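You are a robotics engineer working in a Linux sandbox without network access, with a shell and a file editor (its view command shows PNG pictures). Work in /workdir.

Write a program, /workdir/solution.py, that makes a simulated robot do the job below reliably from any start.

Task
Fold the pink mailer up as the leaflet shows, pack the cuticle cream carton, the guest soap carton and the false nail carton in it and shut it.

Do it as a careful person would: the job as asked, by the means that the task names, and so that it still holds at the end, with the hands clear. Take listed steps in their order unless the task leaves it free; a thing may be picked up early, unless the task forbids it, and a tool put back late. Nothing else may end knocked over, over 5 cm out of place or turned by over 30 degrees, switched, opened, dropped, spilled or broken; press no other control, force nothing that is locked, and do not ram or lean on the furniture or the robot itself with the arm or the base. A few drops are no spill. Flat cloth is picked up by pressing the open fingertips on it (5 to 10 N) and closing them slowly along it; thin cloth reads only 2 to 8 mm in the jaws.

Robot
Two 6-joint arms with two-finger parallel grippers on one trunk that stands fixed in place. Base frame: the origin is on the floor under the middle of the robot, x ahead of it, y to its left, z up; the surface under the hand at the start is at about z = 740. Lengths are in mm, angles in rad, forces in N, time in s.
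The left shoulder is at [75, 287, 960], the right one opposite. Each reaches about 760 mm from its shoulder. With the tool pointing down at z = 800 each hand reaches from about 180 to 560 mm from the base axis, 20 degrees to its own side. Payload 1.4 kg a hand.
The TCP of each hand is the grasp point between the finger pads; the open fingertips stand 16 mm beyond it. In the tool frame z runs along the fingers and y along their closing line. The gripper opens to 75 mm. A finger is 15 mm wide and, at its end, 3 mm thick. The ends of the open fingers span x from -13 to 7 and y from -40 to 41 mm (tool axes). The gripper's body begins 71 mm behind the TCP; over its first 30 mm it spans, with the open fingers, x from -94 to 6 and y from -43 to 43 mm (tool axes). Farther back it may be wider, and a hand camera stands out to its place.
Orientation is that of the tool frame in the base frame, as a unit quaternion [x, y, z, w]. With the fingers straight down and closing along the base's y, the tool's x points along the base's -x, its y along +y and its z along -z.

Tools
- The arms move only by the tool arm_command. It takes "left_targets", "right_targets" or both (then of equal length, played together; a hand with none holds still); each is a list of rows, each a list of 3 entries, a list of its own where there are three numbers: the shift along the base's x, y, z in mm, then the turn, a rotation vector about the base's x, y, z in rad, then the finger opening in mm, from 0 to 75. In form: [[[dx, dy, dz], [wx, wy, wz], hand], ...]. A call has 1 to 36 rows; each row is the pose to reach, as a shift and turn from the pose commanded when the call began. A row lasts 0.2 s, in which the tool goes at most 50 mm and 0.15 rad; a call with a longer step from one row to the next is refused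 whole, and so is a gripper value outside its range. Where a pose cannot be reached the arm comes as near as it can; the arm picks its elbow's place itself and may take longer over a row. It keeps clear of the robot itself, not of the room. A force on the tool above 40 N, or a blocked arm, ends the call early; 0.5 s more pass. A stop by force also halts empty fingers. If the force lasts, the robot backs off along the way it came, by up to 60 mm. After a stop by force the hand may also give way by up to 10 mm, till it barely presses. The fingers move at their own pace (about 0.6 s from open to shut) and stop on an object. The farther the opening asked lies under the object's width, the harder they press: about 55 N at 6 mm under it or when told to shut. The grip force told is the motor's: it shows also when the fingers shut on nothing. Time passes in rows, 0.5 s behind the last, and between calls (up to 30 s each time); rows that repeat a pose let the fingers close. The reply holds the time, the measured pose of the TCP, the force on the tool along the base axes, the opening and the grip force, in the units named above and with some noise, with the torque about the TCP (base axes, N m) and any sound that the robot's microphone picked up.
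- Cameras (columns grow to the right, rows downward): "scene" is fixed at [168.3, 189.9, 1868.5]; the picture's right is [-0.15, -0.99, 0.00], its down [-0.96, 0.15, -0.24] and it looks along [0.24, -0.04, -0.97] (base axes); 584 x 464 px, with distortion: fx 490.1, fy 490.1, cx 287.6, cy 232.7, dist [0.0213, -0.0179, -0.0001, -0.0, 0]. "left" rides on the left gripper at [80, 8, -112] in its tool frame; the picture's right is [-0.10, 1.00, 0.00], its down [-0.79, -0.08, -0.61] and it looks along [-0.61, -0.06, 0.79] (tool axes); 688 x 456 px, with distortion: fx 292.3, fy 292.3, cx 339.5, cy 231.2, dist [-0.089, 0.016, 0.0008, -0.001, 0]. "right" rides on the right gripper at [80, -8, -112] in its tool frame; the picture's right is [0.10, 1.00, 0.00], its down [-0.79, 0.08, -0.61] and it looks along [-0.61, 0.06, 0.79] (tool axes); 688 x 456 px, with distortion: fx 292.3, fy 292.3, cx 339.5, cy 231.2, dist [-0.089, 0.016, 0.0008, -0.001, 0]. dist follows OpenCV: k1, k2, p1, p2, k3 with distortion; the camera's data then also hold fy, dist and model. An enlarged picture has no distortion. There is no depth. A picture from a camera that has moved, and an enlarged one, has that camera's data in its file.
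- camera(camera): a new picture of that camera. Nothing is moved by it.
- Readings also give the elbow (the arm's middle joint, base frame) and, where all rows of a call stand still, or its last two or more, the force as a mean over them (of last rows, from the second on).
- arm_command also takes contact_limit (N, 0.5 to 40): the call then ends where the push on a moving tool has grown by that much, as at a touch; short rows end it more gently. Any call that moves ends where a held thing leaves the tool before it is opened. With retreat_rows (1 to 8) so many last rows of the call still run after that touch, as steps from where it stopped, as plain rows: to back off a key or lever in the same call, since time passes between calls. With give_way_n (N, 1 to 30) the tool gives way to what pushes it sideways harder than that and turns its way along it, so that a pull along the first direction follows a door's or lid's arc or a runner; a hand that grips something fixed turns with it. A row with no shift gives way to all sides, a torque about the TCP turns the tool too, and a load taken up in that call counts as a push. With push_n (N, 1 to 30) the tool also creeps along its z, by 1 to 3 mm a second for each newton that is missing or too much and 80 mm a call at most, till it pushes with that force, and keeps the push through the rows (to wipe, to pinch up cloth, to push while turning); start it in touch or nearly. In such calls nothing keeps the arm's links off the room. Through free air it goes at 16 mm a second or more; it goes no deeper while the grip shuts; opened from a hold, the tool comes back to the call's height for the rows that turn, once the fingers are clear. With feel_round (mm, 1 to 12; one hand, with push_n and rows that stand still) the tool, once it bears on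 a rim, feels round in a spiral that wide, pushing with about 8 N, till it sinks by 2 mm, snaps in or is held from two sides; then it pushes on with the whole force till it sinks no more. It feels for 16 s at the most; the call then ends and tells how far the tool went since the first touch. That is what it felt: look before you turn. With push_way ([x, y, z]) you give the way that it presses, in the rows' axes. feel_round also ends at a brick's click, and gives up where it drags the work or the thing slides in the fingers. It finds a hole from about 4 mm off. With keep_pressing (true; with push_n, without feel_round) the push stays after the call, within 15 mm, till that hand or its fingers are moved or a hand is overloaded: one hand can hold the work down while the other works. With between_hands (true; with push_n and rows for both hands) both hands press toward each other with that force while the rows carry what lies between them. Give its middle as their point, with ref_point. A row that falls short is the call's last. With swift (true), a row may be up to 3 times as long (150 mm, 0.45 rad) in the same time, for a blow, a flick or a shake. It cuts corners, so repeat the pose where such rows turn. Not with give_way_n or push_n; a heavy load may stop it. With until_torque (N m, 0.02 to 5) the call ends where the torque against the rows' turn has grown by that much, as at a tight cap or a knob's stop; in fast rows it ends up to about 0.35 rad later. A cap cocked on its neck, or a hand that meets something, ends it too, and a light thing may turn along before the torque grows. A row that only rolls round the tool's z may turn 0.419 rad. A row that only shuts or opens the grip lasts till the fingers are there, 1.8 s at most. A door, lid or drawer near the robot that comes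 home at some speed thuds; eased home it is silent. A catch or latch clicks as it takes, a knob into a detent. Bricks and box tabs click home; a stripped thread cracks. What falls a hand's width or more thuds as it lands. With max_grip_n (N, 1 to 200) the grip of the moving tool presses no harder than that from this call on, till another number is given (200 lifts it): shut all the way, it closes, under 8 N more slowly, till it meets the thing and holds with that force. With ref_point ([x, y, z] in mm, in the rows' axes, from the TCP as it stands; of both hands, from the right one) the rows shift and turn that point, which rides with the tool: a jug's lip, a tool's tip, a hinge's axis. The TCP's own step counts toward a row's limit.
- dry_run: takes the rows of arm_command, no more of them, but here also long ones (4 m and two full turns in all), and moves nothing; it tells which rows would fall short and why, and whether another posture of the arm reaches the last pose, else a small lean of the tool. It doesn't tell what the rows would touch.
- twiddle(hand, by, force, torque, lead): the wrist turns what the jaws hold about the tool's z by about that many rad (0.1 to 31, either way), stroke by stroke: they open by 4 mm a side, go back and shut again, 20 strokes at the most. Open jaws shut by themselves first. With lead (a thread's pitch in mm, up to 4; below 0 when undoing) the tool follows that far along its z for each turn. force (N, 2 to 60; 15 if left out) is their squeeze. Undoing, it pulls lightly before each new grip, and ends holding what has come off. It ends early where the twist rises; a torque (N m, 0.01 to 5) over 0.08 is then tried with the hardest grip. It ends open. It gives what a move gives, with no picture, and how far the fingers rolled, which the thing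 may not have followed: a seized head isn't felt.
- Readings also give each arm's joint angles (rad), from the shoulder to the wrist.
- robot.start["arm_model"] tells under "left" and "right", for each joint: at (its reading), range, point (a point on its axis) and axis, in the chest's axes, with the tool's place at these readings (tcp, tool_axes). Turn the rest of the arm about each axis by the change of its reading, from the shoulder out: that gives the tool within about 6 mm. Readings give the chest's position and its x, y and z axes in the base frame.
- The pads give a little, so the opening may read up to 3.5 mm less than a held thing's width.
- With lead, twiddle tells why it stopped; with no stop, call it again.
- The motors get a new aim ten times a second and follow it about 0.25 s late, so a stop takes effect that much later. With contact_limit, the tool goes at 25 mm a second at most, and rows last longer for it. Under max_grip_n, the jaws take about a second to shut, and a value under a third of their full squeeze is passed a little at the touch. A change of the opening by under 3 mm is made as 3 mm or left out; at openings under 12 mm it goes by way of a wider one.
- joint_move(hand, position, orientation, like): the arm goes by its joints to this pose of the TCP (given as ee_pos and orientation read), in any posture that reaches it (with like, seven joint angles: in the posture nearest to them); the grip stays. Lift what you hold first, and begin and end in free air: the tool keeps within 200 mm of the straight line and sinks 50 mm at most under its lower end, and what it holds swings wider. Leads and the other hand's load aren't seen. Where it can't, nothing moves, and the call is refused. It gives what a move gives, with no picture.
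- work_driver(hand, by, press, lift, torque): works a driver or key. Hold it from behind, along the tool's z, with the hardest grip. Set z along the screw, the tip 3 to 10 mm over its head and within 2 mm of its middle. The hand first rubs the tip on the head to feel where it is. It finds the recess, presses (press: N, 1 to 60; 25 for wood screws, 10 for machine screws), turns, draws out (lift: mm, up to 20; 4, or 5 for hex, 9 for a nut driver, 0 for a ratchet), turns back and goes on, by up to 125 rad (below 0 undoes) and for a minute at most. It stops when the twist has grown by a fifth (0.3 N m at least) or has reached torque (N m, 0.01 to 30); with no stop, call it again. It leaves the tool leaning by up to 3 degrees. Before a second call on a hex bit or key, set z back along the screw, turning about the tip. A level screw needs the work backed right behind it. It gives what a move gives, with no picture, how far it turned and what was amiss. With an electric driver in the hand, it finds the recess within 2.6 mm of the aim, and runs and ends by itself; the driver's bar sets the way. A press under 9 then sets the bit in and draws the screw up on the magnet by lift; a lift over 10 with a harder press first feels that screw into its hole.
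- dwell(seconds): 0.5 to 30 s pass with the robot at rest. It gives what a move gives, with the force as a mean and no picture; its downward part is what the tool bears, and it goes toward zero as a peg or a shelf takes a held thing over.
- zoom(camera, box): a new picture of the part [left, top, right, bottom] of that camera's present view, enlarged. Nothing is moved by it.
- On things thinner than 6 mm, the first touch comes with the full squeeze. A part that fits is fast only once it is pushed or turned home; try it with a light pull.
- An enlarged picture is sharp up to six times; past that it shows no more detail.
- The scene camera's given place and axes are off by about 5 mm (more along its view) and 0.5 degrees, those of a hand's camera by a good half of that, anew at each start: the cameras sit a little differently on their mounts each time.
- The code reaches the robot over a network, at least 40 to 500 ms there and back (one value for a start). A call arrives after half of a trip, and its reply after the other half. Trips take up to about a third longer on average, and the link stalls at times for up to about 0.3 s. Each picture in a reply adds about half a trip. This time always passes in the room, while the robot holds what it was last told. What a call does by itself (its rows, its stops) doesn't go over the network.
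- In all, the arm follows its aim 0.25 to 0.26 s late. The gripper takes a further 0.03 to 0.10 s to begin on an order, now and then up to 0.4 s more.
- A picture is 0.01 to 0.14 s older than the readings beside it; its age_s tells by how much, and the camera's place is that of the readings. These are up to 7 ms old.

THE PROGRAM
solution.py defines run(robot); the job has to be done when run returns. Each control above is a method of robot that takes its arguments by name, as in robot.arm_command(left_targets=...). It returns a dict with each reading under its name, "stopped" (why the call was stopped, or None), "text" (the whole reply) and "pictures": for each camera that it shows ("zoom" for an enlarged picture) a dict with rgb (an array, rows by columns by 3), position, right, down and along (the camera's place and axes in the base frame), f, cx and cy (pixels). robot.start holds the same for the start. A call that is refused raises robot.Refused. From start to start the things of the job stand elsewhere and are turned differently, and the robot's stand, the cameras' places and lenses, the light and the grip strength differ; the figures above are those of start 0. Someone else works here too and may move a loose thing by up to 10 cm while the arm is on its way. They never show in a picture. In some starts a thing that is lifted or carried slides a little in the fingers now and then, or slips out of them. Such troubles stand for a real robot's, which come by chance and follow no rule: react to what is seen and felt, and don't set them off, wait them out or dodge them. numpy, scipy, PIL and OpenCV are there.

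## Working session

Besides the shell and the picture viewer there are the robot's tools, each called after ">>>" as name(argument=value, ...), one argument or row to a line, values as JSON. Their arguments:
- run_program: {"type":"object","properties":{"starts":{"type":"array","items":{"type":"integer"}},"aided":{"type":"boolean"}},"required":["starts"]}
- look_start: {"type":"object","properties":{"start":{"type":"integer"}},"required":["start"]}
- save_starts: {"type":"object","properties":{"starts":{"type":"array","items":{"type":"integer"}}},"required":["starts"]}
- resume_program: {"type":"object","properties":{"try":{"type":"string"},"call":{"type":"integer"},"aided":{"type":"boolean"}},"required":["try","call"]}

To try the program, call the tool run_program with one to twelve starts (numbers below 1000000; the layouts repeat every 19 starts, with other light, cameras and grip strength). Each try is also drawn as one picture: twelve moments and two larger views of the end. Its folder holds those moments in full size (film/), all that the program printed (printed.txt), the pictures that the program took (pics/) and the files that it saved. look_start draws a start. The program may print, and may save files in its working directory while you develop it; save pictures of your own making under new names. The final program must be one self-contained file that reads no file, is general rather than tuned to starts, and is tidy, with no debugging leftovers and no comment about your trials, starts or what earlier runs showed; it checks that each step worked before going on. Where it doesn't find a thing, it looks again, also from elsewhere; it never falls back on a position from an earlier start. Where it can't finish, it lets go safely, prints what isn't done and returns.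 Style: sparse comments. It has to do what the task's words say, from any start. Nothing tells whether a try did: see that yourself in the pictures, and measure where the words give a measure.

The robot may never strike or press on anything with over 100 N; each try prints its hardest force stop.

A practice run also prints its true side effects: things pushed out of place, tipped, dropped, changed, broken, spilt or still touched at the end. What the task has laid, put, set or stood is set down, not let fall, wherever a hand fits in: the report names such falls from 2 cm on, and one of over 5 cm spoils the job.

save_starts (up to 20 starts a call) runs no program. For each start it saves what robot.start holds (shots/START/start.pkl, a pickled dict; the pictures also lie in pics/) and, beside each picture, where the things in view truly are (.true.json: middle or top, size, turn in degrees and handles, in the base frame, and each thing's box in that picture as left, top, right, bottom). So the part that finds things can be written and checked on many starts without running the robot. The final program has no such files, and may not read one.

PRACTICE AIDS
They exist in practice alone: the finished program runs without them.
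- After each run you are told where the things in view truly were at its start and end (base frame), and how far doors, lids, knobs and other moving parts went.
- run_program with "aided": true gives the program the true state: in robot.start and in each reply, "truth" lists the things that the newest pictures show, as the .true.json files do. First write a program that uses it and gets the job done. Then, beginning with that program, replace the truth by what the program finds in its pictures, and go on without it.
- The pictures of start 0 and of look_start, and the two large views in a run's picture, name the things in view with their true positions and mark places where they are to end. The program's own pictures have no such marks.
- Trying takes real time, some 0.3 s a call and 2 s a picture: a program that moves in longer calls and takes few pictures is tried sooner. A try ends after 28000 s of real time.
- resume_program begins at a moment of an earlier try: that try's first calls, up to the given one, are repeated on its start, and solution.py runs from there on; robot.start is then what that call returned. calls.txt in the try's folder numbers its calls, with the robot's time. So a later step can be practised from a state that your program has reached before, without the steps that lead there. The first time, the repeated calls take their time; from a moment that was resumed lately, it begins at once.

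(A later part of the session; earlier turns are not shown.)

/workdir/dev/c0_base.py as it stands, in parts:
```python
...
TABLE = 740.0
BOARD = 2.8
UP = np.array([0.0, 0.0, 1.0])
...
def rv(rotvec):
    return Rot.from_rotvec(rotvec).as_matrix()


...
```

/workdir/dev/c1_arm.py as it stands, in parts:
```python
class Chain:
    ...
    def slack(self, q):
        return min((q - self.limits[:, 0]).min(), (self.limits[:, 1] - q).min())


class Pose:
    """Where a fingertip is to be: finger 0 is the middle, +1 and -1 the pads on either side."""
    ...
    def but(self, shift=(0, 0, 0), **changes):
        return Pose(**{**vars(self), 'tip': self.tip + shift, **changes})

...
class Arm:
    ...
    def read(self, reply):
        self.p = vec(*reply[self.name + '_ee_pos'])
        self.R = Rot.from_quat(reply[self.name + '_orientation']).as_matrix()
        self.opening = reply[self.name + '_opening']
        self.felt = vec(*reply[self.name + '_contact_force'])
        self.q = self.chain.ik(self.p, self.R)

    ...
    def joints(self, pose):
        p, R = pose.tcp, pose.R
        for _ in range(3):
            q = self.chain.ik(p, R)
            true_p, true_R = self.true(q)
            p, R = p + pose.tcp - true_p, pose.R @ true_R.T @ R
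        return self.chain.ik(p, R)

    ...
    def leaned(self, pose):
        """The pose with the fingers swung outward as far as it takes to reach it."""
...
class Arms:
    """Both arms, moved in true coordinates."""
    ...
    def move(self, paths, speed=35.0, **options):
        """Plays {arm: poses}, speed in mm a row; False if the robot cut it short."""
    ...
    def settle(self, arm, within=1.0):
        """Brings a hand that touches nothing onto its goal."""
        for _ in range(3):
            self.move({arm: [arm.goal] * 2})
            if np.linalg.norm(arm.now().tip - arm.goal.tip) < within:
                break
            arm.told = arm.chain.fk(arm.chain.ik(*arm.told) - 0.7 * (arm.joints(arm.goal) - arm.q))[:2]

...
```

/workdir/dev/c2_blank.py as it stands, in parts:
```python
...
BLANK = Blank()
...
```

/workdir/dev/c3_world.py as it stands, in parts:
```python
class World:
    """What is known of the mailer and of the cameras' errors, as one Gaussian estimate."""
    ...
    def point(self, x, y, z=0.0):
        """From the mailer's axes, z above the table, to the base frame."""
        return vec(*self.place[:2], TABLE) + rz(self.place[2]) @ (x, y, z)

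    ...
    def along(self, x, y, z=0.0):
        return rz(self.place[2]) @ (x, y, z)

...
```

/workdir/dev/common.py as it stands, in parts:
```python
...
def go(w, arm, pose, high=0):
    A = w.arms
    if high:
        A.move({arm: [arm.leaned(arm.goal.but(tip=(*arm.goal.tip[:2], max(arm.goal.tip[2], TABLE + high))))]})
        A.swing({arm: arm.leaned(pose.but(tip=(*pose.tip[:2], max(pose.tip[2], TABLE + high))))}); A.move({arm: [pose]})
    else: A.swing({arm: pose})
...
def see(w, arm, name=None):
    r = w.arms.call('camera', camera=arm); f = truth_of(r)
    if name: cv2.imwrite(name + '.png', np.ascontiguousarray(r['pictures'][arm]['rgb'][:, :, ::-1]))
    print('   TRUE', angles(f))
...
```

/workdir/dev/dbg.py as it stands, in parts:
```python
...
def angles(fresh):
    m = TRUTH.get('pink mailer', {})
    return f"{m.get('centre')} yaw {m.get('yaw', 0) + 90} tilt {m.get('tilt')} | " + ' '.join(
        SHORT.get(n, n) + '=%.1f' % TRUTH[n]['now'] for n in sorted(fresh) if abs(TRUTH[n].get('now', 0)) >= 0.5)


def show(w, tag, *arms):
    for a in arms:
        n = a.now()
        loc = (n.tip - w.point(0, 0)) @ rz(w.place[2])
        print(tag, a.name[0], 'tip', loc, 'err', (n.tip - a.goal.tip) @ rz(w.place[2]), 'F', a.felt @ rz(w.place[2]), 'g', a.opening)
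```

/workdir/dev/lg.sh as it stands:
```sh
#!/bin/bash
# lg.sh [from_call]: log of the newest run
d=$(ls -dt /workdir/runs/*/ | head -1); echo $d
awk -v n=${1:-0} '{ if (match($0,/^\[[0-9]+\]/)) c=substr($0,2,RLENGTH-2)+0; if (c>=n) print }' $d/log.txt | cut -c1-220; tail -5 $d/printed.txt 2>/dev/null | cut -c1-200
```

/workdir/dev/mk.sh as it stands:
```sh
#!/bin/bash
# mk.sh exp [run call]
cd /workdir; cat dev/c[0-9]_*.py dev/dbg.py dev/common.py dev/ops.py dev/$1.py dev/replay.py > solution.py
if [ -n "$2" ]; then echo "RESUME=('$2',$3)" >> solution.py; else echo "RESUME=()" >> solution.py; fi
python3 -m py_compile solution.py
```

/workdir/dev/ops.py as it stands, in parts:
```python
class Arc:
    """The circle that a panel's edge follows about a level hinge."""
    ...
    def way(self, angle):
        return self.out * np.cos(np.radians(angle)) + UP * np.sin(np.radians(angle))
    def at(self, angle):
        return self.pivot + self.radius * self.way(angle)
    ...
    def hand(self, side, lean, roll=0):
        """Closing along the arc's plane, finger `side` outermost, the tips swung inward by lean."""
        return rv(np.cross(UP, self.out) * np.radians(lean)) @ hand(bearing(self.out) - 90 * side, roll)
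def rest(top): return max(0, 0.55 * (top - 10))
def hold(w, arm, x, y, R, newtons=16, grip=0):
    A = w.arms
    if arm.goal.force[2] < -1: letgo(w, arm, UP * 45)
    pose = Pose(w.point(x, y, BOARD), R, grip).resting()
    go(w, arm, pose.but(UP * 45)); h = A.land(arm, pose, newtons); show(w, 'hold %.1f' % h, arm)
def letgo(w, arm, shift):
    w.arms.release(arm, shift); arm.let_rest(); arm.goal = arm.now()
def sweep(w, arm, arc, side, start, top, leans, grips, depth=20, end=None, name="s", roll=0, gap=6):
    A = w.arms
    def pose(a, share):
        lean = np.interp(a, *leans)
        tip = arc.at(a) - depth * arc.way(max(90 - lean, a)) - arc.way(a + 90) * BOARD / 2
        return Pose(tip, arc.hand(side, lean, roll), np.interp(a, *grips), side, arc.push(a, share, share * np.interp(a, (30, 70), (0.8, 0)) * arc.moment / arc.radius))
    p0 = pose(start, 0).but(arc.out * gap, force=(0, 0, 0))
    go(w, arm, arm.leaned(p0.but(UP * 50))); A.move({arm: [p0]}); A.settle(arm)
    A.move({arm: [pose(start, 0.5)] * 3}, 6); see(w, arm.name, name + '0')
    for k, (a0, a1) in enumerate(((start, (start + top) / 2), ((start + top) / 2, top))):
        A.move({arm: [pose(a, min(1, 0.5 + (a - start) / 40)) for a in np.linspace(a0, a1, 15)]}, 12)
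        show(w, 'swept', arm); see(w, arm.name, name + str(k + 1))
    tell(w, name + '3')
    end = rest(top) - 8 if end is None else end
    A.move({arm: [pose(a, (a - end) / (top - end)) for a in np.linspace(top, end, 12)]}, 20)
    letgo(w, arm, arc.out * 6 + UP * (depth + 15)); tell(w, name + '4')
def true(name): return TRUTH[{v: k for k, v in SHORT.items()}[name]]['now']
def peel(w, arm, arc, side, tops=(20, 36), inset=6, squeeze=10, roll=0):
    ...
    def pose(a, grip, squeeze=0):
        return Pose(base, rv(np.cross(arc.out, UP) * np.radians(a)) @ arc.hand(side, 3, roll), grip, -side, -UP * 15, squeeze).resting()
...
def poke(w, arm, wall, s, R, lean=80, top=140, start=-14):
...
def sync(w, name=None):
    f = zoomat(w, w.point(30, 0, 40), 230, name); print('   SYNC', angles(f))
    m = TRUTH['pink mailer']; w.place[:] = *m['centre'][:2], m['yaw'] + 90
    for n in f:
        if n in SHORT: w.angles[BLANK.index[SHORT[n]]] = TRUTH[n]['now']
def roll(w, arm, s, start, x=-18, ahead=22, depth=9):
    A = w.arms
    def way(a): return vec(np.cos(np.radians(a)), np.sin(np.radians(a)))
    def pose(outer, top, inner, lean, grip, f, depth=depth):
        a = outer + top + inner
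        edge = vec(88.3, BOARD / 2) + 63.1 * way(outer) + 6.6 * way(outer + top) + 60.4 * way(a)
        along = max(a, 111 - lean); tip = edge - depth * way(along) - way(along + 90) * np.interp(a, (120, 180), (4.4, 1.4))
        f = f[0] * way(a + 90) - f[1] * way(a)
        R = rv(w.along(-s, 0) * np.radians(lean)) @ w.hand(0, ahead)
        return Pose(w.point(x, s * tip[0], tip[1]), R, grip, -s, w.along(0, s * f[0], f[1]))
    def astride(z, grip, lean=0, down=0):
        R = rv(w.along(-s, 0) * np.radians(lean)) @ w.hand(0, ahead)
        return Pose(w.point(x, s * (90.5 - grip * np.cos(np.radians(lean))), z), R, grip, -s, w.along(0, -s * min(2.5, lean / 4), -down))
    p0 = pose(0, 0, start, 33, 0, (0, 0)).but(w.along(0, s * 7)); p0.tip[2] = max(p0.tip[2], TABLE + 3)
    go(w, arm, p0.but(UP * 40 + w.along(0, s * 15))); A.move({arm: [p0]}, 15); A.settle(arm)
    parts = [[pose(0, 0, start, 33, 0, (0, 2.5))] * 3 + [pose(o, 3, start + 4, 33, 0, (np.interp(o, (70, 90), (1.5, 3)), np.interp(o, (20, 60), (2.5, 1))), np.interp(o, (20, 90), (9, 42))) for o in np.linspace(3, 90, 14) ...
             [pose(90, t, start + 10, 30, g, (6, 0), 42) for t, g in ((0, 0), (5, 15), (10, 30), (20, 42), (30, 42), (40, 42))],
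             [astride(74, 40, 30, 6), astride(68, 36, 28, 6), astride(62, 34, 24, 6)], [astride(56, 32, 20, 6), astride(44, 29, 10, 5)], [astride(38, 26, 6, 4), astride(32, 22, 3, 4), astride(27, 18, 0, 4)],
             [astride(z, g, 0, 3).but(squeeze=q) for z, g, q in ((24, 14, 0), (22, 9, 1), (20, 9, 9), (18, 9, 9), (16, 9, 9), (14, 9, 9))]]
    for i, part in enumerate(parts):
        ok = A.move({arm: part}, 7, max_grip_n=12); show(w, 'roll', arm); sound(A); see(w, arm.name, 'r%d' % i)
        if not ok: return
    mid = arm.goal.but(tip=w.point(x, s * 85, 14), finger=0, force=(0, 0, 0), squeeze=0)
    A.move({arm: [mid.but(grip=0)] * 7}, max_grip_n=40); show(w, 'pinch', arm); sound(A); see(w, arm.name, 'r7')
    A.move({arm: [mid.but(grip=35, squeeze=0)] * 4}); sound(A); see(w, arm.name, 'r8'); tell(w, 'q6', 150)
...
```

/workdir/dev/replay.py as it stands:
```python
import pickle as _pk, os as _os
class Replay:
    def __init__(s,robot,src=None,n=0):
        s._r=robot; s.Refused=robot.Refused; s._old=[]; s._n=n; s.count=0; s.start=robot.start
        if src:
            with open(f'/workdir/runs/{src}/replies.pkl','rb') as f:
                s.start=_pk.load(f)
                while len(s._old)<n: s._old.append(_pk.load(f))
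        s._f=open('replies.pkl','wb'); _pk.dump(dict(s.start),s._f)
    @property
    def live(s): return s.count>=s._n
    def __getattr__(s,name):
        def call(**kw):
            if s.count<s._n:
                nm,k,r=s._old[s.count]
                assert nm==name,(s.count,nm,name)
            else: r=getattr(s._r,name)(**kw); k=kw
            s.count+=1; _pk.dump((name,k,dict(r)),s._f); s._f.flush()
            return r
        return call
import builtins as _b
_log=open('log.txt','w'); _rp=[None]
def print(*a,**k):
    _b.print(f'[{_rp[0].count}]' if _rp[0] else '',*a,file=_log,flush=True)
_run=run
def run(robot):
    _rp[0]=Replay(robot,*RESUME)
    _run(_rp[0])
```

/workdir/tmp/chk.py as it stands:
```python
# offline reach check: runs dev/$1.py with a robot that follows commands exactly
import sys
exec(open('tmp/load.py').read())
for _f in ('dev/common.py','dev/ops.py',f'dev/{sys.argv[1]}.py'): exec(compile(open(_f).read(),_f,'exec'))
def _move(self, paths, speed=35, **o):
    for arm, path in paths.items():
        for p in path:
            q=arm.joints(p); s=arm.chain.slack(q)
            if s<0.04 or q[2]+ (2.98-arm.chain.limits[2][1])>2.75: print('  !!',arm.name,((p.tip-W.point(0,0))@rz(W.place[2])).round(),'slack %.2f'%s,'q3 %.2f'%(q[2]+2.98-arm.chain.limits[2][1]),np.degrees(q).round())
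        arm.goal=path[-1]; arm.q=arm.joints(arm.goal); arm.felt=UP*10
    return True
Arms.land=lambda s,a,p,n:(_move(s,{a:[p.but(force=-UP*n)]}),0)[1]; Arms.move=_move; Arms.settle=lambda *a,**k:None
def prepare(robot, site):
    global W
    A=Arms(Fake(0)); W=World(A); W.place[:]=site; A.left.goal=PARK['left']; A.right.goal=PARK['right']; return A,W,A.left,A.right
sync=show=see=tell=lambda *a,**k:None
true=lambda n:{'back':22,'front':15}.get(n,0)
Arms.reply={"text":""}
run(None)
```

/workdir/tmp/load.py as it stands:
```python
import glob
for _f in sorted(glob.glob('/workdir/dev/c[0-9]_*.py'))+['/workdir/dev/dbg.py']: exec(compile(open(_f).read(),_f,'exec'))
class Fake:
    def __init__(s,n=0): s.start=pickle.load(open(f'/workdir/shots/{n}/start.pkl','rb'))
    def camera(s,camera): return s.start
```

```bash
cd /workdir
python3 - <<'E'
s=open('dev/ops.py').read()
a=s.index("    p0 = pose(0, 0, start, 33, 0")
b=s.index("    for i, part in enumerate(parts):")
s=s[:a]+'''    p0 = pose(0, 0, start, 40, 0, (0, 0)).but(w.along(0, s * 7)); p0.tip[2] = max(p0.tip[2], TABLE + 4)
    go(w, arm, p0.but(UP * 40 + w.along(0, s * 15))); A.move({arm: [p0]}, 15); A.settle(arm)
    A.move({arm: [pose(0, 0, start, 40, 0, (0, 2))] * 3 + [pose(o, 4, start + 6, 40, 0, (1.8, np.interp(o, (15, 40), (2, 0)))) for o in np.linspace(3, 85, 14)]}, 9)
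    show(w, 'raised', arm); see(w, arm.name, 'p0')
    A.move({arm: [pose(o, 2, start + 3, 40, 0, (1.8 * max(0, o - 40) / 45, 0)) for o in np.linspace(85, 25, 6)]}, 15); sync(w, 'p1')
    o0, t0, i0 = (w.angles[BLANK.index[n + 'LR'[s < 0]]] for n in ('outer', 'top', 'inner')); D = 45
    A.move({arm: [pose(o0 - 10, t0, i0, 55, 0, (0, 0)), pose(o0 - 10, t0, i0, 55, 0, (0, 0), D)]}, 15); A.settle(arm); see(w, arm.name, 'p2')
    i1 = i0 + 18
    parts = [[pose(o, t0 + 8 * k, i0 + 8 * k, 55 - 15 * k, 0, (3.5 * k, 0), D) for o, k in zip(np.linspace(o0, 90, 8), np.linspace(0, 1, 8))],
             [pose(90, t, i1, 30, g, (7, 0), D) for t, g in ((10, 0), (15, 15), (20, 30), (25, 38), (35, 38), (45, 38))],
             [pose(90, 55, i1, 30, 34, (7, 0), D), astride(64, 28, 28, 7), astride(58, 28, 24, 7)], [astride(52, 28, 18, 6), astride(44, 26, 10, 5)], [astride(38, 24, 6, 4), astride(32, 21, 3, 4), astride(27, 18, 0, 4)],
             [astride(z, g, 0, 3).but(squeeze=q) for z, g, q in ((24, 14, 0), (22, 9, 1), (20, 9, 9), (18, 9, 9), (16, 9, 9), (14, 9, 9))]]
'''+s[b:]
open('dev/ops.py','w').write(s)
E
dev/mk.sh e23 049_start0 273
```

```text
(no output)
```

>>> resume_program(
  try="049_start0",
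  call=273,
  aided=true,
)

```text
start 0: the program crashed; ended at 467 s after 9 calls; force stops 0; side effects: gift is still touched; picture: runs/050_start0/film.png
truly, at the start (base frame, mm): pink mailer middle [381.0, 204.0, 741.0], turned -89.0 degrees; cuticle cream carton middle [433.0, -132.0, 753.0], turned 134.0 degrees; pink mailer top [385.0, 204.0, 743.0], turned -89.0 degrees; guest soap carton middle [389.0, -173.0, 752.0], turned 134.0 degrees; false nail carton middle [344.0, -216.0, 752.0], turned 134.0 degrees; gift tray middle [389.0, -173.0, 746.0], turned 134.0 degrees; pink mailer right front ear middle [301.0, 95.0, 741.0], turned to -0.0 degrees (shut 90.0, open 0.0); pink mailer right inner wall middle [384.0, 15.0, 741.0], turned to -0.0 degrees (shut 90.0, open 0.0); pink mailer front wall middle [299.0, 202.0, 741.0], turned to 0.0 degrees (shut 90.0, open 0.0); pink mailer right outer wall middle [383.0, 84.0, 741.0], turned to -0.0 degrees (shut 90.0, open 0.0); pink mailer right wall top middle [383.0, 49.0, 741.0], turned to -0.0 degrees (shut 90.0, open 0.0); pink mailer right back ear middle [464.0, 97.0, 741.0], turned to 0.0 degrees (shut 90.0, open 0.0); pink mailer left front ear middle [298.0, 310.0, 741.0], turned to -0.0 degrees (shut 90.0, open 0.0); pink mailer back wall middle [464.0, 205.0, 741.0], turned to -0.0 degrees (shut 90.0, open 0.0); pink mailer left outer wall middle [379.0, 324.0, 741.0], turned to -0.0 degrees (shut 90.0, open 0.0); pink mailer left wall top middle [379.0, 358.0, 741.0], turned to -0.0 degrees (shut 90.0, open 0.0)
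truly, at the end (base frame, mm): pink mailer middle [354.0, 261.0, 741.0], turned -107.0 degrees; cuticle cream carton middle [433.0, -132.0, 753.0], turned 134.0 degrees; pink mailer top [358.0, 260.0, 743.0], turned -107.0 degrees; guest soap carton middle [389.0, -173.0, 752.0], turned 134.0 degrees; false nail carton middle [344.0, -216.0, 752.0], turned 134.0 degrees; pink mailer left inner wall middle [404.0, 418.0, 806.0], turned to 12.8 degrees (shut 90.0, open 0.0); pink mailer right outer wall middle [318.0, 147.0, 742.0], turned to 0.0 degrees (shut 90.0, open 0.0); pink mailer right back ear middle [386.0, 138.0, 767.0], turned to -1.1 degrees (shut 90.0, open 0.0); pink mailer right front ear middle [258.0, 179.0, 767.0], turned to -1.1 degrees (shut 90.0, open 0.0); pink mailer left wall top middle [397.0, 397.0, 780.0], turned to 1.4 degrees (shut 90.0, open 0.0); pink mailer right wall top middle [308.0, 113.0, 742.0], turned to -0.2 degrees (shut 90.0, open 0.0); pink mailer back wall middle [419.0, 241.0, 769.0], turned to 59.8 degrees (shut 90.0, open 0.0); pink mailer front wall middle [290.0, 281.0, 768.0], turned to 59.2 degrees (shut 90.0, open 0.0); pink mailer left outer wall middle [389.0, 370.0, 760.0], turned to 35.5 degrees (shut 90.0, open 0.0); pink mailer right inner wall middle [298.0, 81.0, 742.0], turned to 0.2 degrees (shut 90.0, open 0.0); pink mailer left front ear middle [336.0, 364.0, 778.0], turned to 69.8 degrees (shut 90.0, open 0.0)
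truly, parts that move: pink mailer right front ear turns from 90 (shut) to 0 (open) degrees: -0 at the start, -1.1 to -0 on the way, -1.1 at the end; pink mailer right inner wall turns from 90 (shut) to 0 (open) degrees: -0 at the start, -0 to 0.2 on the way, 0.2 at the end; pink mailer front wall turns from 90 (shut) to 0 (open) degrees: 0 at the start, 0 to 71.5 on the way, 59.2 at the end; pink mailer right outer wall turns from 90 (shut) to 0 (open) degrees: -0 at the start, -0 to -0 on the way, 0 at the end; pink mailer right wall top turns from 90 (shut) to 0 (open) degrees: -0 at the start, -0.2 to -0 on the way, -0.2 at the end; pink mailer right back ear turns from 90 (shut) to 0 (open) degrees: 0 at the start, -1.1 to 0 on the way, -1.1 at the end; pink mailer left front ear turns from 90 (shut) to 0 (open) degrees: -0 at the start, -0 to 80.5 on the way, 69.8 at the end; pink mailer back wall turns from 90 (shut) to 0 (open) degrees: -0 at the start, -0 to 61.5 on the way, 59.8 at the end
Traceback (most recent call last):
  File "solution.py", line 919, in run
    _run(_rp[0])
    ~~~~^^^^^^^^
  File "solution.py", line 891, in run
    roll(w, L, 1, w.angles[BLANK.index['innerL']] + w.angles[BLANK.index['topL']])
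    ~~~~^^^^^^^^^^^^^^^^^^^^^^^^^^^^^^^^^^^^^^^^^^^^^^^^^^^^^^^^^^^^^^^^^^^^^^^^^^
  File "solution.py", line 849, in roll
    A.move({arm: [pose(o0 - 10, t0, i0, 55, 0, (0, 0)), pose(o0 - 10, t0, i0, 55, 0, (0, 0), D)]}, 15); A.settle(arm); see(w, arm.name, 'p2')
    ~~~~~~^^^^^^^^^^^^^^^^^^^^^^^^^^^^^^^^^^^^^^^^^^^^^^^^^^^^^^^^^^^^^^^^^^^^^^^^^^^^^^^^^^^^^^^^^^^^
  File "solution.py", line 256, in move
    raise Failed(f'the {arm.name} hand cannot reach {pose.tip.round()}')
<run_path>.Failed: the left hand cannot reach [388. 435. 770.]
```

```bash
cd /workdir && dev/lg.sh 274 | grep -v '^\[[0-9]*\] *\[\]' | sed 's/ bearR=-1.1//; s/ fearR=[-0-9.]*//' | cut -c1-170
```

```text
/workdir/runs/050_start0/
[279] raised l tip [-18.   89.9 120.2] err [ 0.   2.5 -1.8] F [ 1.5  4.  -1.1] g 0.0
[280]    TRUE [354.0, 261.0, 741.0] yaw -17.0 tilt 0 | back=59.8 front=58.9 bearL=80.7 fearL=80.5 innerL=24.1 outerL=74.7 topL=10.1
[282]    SYNC [354.0, 261.0, 741.0] yaw -17.0 tilt 0 | back=59.8 front=59.2 fearL=69.8 innerL=12.8 outerL=35.5 topL=1.4
    A.move({arm: [pose(o0 - 10, t0, i0, 55, 0, (0, 0)), pose(o0 - 10, t0, i0, 55, 0, (0, 0), D)]}, 15); A.settle(arm); see(w, arm.name, 'p2')
    ~~~~~~^^^^^^^^^^^^^^^^^^^^^^^^^^^^^^^^^^^^^^^^^^^^^^^^^^^^^^^^^^^^^^^^^^^^^^^^^^^^^^^^^^^^^^^^^^^^
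  File "solution.py", line 256, in move
    raise Failed(f'the {arm.name} hand cannot reach {pose.tip.round()}')
<run_path>.Failed: the left hand cannot reach [388. 435. 770.]
```

```bash
cd /workdir && cat > tmp/r3.py <<'E'
exec(open('tmp/load.py').read())
A=Arms(Fake(0)); w=World(A); w.place[:]=354,261,-17; L=A.left
print(np.degrees(L.chain.limits).T)
for lean in (40,48,55,62):
  for ahead in (10,22,32):
    R=rv(w.along(-1,0)*np.radians(lean))@w.hand(0,ahead)
    q=L.joints(Pose(w.point(-18,175,30),R)); print(lean,ahead,np.degrees(q).round(),'%.2f'%L.chain.slack(q))
E
python3 tmp/r3.py
```

```text
[[-173.   -97.1  -56.6 -171.3  -88.  -118. ]
 [ 148.   108.9   83.2    4.7   88.   118. ]]
40 10 [ 33.  52. -21.  -5. -33. -55.] 0.17
40 22 [ 37.  45.  -6. -18. -41. -54.] 0.40
40 32 [ 41.  40.   4. -29. -48. -53.] 0.59
48 10 [ 35.  62. -34.   8. -36. -59.] -0.05
48 22 [ 39.  54. -18.  -6. -44. -58.] 0.18
48 32 [ 42.  48.  -6. -17. -51. -57.] 0.38
55 10 [ 36.  73. -51.  22. -39. -64.] -0.30
55 22 [ 40.  62. -29.   6. -47. -63.] -0.02
55 32 [ 43.  56. -16.  -6. -54. -61.] 0.18
62 10 [ 37.  87. -74.  39. -41. -69.] -0.60
62 22 [ 41.  72. -44.  20. -49. -68.] -0.27
62 32 [ 44.  64. -27.   7. -56. -66.] -0.04
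```

```bash
cd /workdir && python3 - <<'E'
s=open('dev/ops.py').read()
s=s.replace("""        f = f[0] * way(a + 90) - f[1] * way(a)
        R = rv(w.along(-s, 0) * np.radians(lean)) @ w.hand(0, ahead)""","""        f = f[0] * way(a + 90) - f[1] * way(a)
        R = rv(w.along(-s, 0) * np.radians(lean)) @ w.hand(0, ahead + 0.7 * max(0, lean - 40))""")
open('dev/ops.py','w').write(s)
E
dev/mk.sh e23 050_start0 282
```

```text
(no output)
```

>>> resume_program(
  try="050_start0",
  call=282,
  aided=true,
)

```text
start 0: the program ran to its end; ended at 492 s after 14 calls; force stops 1, the hardest at 44 N; side effects: gift is still touched; gift left side is still touched; gift left inner is still touched; picture: runs/051_start0/film.png
truly, at the start (base frame, mm): pink mailer middle [381.0, 204.0, 741.0], turned -89.0 degrees; cuticle cream carton middle [433.0, -132.0, 753.0], turned 134.0 degrees; pink mailer top [385.0, 204.0, 743.0], turned -89.0 degrees; guest soap carton middle [389.0, -173.0, 752.0], turned 134.0 degrees; false nail carton middle [344.0, -216.0, 752.0], turned 134.0 degrees; gift tray middle [389.0, -173.0, 746.0], turned 134.0 degrees; pink mailer right front ear middle [301.0, 95.0, 741.0], turned to -0.0 degrees (shut 90.0, open 0.0); pink mailer right inner wall middle [384.0, 15.0, 741.0], turned to -0.0 degrees (shut 90.0, open 0.0); pink mailer front wall middle [299.0, 202.0, 741.0], turned to 0.0 degrees (shut 90.0, open 0.0); pink mailer right outer wall middle [383.0, 84.0, 741.0], turned to -0.0 degrees (shut 90.0, open 0.0); pink mailer right wall top middle [383.0, 49.0, 741.0], turned to -0.0 degrees (shut 90.0, open 0.0); pink mailer right back ear middle [464.0, 97.0, 741.0], turned to 0.0 degrees (shut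 90.0, open 0.0); pink mailer left front ear middle [298.0, 310.0, 741.0], turned to -0.0 degrees (shut 90.0, open 0.0); pink mailer back wall middle [464.0, 205.0, 741.0], turned to -0.0 degrees (shut 90.0, open 0.0); pink mailer left outer wall middle [379.0, 324.0, 741.0], turned to -0.0 degrees (shut 90.0, open 0.0); pink mailer left wall top middle [379.0, 358.0, 741.0], turned to -0.0 degrees (shut 90.0, open 0.0)
truly, at the end (base frame, mm): pink mailer middle [355.0, 261.0, 741.0], turned -107.0 degrees; cuticle cream carton middle [433.0, -132.0, 753.0], turned 134.0 degrees; pink mailer top [358.0, 260.0, 743.0], turned -107.0 degrees; guest soap carton middle [389.0, -173.0, 752.0], turned 134.0 degrees; false nail carton middle [344.0, -216.0, 752.0], turned 134.0 degrees; pink mailer left wall top middle [381.0, 344.0, 807.0], turned to 40.4 degrees (shut 90.0, open 0.0); pink mailer left front ear middle [334.0, 357.0, 779.0], turned to 89.5 degrees (shut 90.0, open 0.0); pink mailer left inner wall middle [374.0, 324.0, 786.0], turned to 102.4 degrees (shut 90.0, open 0.0); pink mailer left outer wall middle [381.0, 346.0, 773.0], turned to 89.3 degrees (shut 90.0, open 0.0); pink mailer right outer wall middle [319.0, 147.0, 742.0], turned to 0.0 degrees (shut 90.0, open 0.0); pink mailer left back ear middle [427.0, 327.0, 779.0], turned to 89.7 degrees (shut 90.0, open 0.0); pink mailer right back ear middle [388.0, 138.0, 766.0], turned to -1.1 degrees (shut 90.0, open 0.0); pink mailer right front ear middle [257.0, 179.0, 767.0], turned to -1.1 degrees (shut 90.0, open 0.0); pink mailer right wall top middle [308.0, 113.0, 742.0], turned to -0.2 degrees (shut 90.0, open 0.0); pink mailer back wall middle [420.0, 240.0, 768.0], turned to 56.6 degrees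 (shut 90.0, open 0.0); pink mailer front wall middle [289.0, 282.0, 768.0], turned to 57.5 degrees (shut 90.0, open 0.0)
truly, parts that move: pink mailer right front ear turns from 90 (shut) to 0 (open) degrees: -0 at the start, -1.1 to -0 on the way, -1.1 at the end; pink mailer right inner wall turns from 90 (shut) to 0 (open) degrees: -0 at the start, -0 to 0.2 on the way, 0.2 at the end; pink mailer front wall turns from 90 (shut) to 0 (open) degrees: 0 at the start, 0 to 60.3 on the way, 57.5 at the end; pink mailer right outer wall turns from 90 (shut) to 0 (open) degrees: -0 at the start, -0 to -0 on the way, 0 at the end; pink mailer right wall top turns from 90 (shut) to 0 (open) degrees: -0 at the start, -0.2 to -0 on the way, -0.2 at the end; pink mailer right back ear turns from 90 (shut) to 0 (open) degrees: 0 at the start, -1.1 to 0 on the way, -1.1 at the end; pink mailer left front ear turns from 90 (shut) to 0 (open) degrees: -0 at the start, -0 to 115.4 on the way, 89.5 at the end; pink mailer back wall turns from 90 (shut) to 0 (open) degrees: -0 at the start, -0 to 61.4 on the way, 56.6 at the end
```

```bash
cd /workdir && dev/lg.sh 283 | grep -v '^\[[0-9]*\] *\[\]' | sed 's/ bearR=-1.1//; s/ fearR=[-0-9.]*//' | cut -c1-170
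```

```text
/workdir/runs/051_start0/
[287]    TRUE [354.0, 261.0, 741.0] yaw -17.0 tilt 0 | back=59.8 front=59.2 bearL=63.0 fearL=69.8 innerL=12.8 outerL=35.5 topL=1.3
[288] roll l tip [-19.   79.8  90. ] err [-1.  -3.4  3.4] F [2.  4.9 1.1] g 0.0
[289]    TRUE [355.0, 261.0, 741.0] yaw -17.0 tilt 0 | back=59.6 front=59.2 bearL=91.1 fearL=91.1 innerL=18.1 outerL=90.9 topL=7.0
[290] roll l tip [-21.   63.8  78.4] err [-3.  -5.4  3.4] F [0.1 0.9 6.7] g 38.8
[291]    TRUE [354.0, 261.0, 741.0] yaw -17.0 tilt 0 | back=59.6 front=60.3 bearL=106.8 fearL=107.2 innerL=28.8 outerL=98.7 topL=24.1
[292] roll l tip [-21.3  56.1  63. ] err [-3.3 -8.8  5. ] F [1.3 2.1 5.7] g 27.7
[293]    TRUE [354.0, 261.0, 741.0] yaw -17.0 tilt 0 | back=59.8 front=60.1 bearL=114.3 fearL=115.4 innerL=30.4 outerL=101.1 topL=64.9
[294] CUT stopped in row 3 (left hand): the held thing left the tool; the commanded pose is now the measured one []
[295] CUT stopped in row 1 (left hand): the force on the tool passed its limit at 44 N (the readings are from after the stop); the commanded pose is now the measured one 
[295] roll l tip [-18.8  62.7  48.3] err [-0.7 -0.7 -0.7] F [0.8 1.9 0.2] g 25.5
[296]    TRUE [355.0, 261.0, 741.0] yaw -17.0 tilt 0 | back=56.6 front=57.5 bearL=89.7 fearL=89.5 innerL=102.6 outerL=89.3 topL=40.2
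```

```bash
cd /workdir
cat > dev/e24.py <<'E'
def squash(w, L, arc, tops=((150, 8), (156, 12), (161, 14))):
    A = w.arms
    def pose(a, n):
        tip = arc.at(a) - 11 * arc.way(a) - arc.way(a + 90) * BOARD / 2
        return Pose(tip, arc.hand(1, 20, 0), 28, 1, arc.way(a + 90) * n)
    for a, n in tops:
        ok = A.move({L: [pose(a, n)]}, 4); show(w, 'p', L); see(w, 'left')
        if not ok: break
    A.move({L: [pose(b, 5 * max(0, b - 85) / 75) for b in np.linspace(a, 75, 12)]}, 12)
    letgo(w, L, UP * 50 + w.along(-8, 0))
def run(robot):
    A, w, L, R = prepare(robot, (345, 260, -15))
    go(w, R, R.leaned(Pose(w.point(60, -200, 120), w.hand(80, 30), 0)))
    peel(w, L, Arc(w, (-51.5, -45), (-1, 0), 62.1, 350), 1)
    hold(w, R, 97, -55, w.hand(100, 42, 0), 24)
    sweep(w, L, Arc(w, (51.5, -45), (-1, 0), 162, 380), 1, 6, 88, ((0, 60), (3, 10)), ((20, 50), (75, 14)), 11, 22, 'a')
    hold(w, R, 0, -185, w.hand(90, 40, 0), 24, 75); sync(w)
    go(w, L, L.leaned(Pose(w.point(0, 60, 150), w.hand(60), 75)))
    sweep(w, L, Arc(w, (51.5, 100), (1, 0), 149, 280), -1, true('back'), 128, ((30, 90, 170), (0, 5, 5)), ((40, 80), (75, 30)), 20, None, 'b', gap=13)
    sync(w)
    go(w, L, L.leaned(Pose(w.point(-60, 0, 150), w.hand(0), 75)))
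    sweep(w, L, Arc(w, (-51.5, -55), (-1, 0), 62.1, 300), 1, true('front'), 142, ((20, 90, 170), (3, 12, 20)), ((30, 70), (75, 28)), 11, False, 'd')
    sync(w); squash(w, L, Arc(w, (-51.5, -55), (-1, 0), 62.1, 300)); sync(w, 'e')
    go(w, L, L.leaned(Pose(w.point(60, 200, 200), w.hand(90), 0)))
    letgo(w, R, UP * 100); A.move({R: [R.goal.but(grip=0)] * 3}); sync(w)
    hold(w, R, 0, -50, w.hand(90, 40, 0), 24); sync(w)
    poke(w, L, 'front', 1, w.hand(90, -27), true('front'), 140, true('fearL') - 14)
    poke(w, L, 'back', 1, w.hand(90, -27), true('back') + 5, 140)
    A.move({L: [L.goal.but(w.along(0, 40, 60))]}); sync(w)
    peel(w, L, Arc(w, (-20, 153), (0, 1), 65.4, 200), 1, (22, 31), 4, 7, 22); sync(w, 'z')
    roll(w, L, 1, w.angles[BLANK.index['innerL']] + w.angles[BLANK.index['topL']])
E
python3 - <<'E'
s=open('/workdir/dev/ops.py').read()
s=s.replace("    end = rest(top) - 8 if end is None else end\n","    if end is False: return\n    end = rest(top) - 8 if end is None else end\n")
open('/workdir/dev/ops.py','w').write(s)
s=open('/workdir/tmp/chk.py').read()
s=s.replace("{'back':22,'front':15}","{'back':38,'front':15}")
open('/workdir/tmp/chk.py','w').write(s)
E
python3 tmp/chk.py e24 2>&1 | grep -v '\[\]' | head -20; dev/mk.sh e24 046_start0 129
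```

```text
land 0
  !! left [-59. -55.  52.] slack 0.21 q3 2.77 [ -7. -18.  71. -73.  -3.  83.]
  !! left [-66. -55.  50.] slack 0.18 q3 2.80 [ -7. -20.  73. -73.  -3.  82.]
  !! left [-66. -55.  50.] slack 0.18 q3 2.80 [ -7. -20.  73. -73.  -3.  82.]
land 0
```

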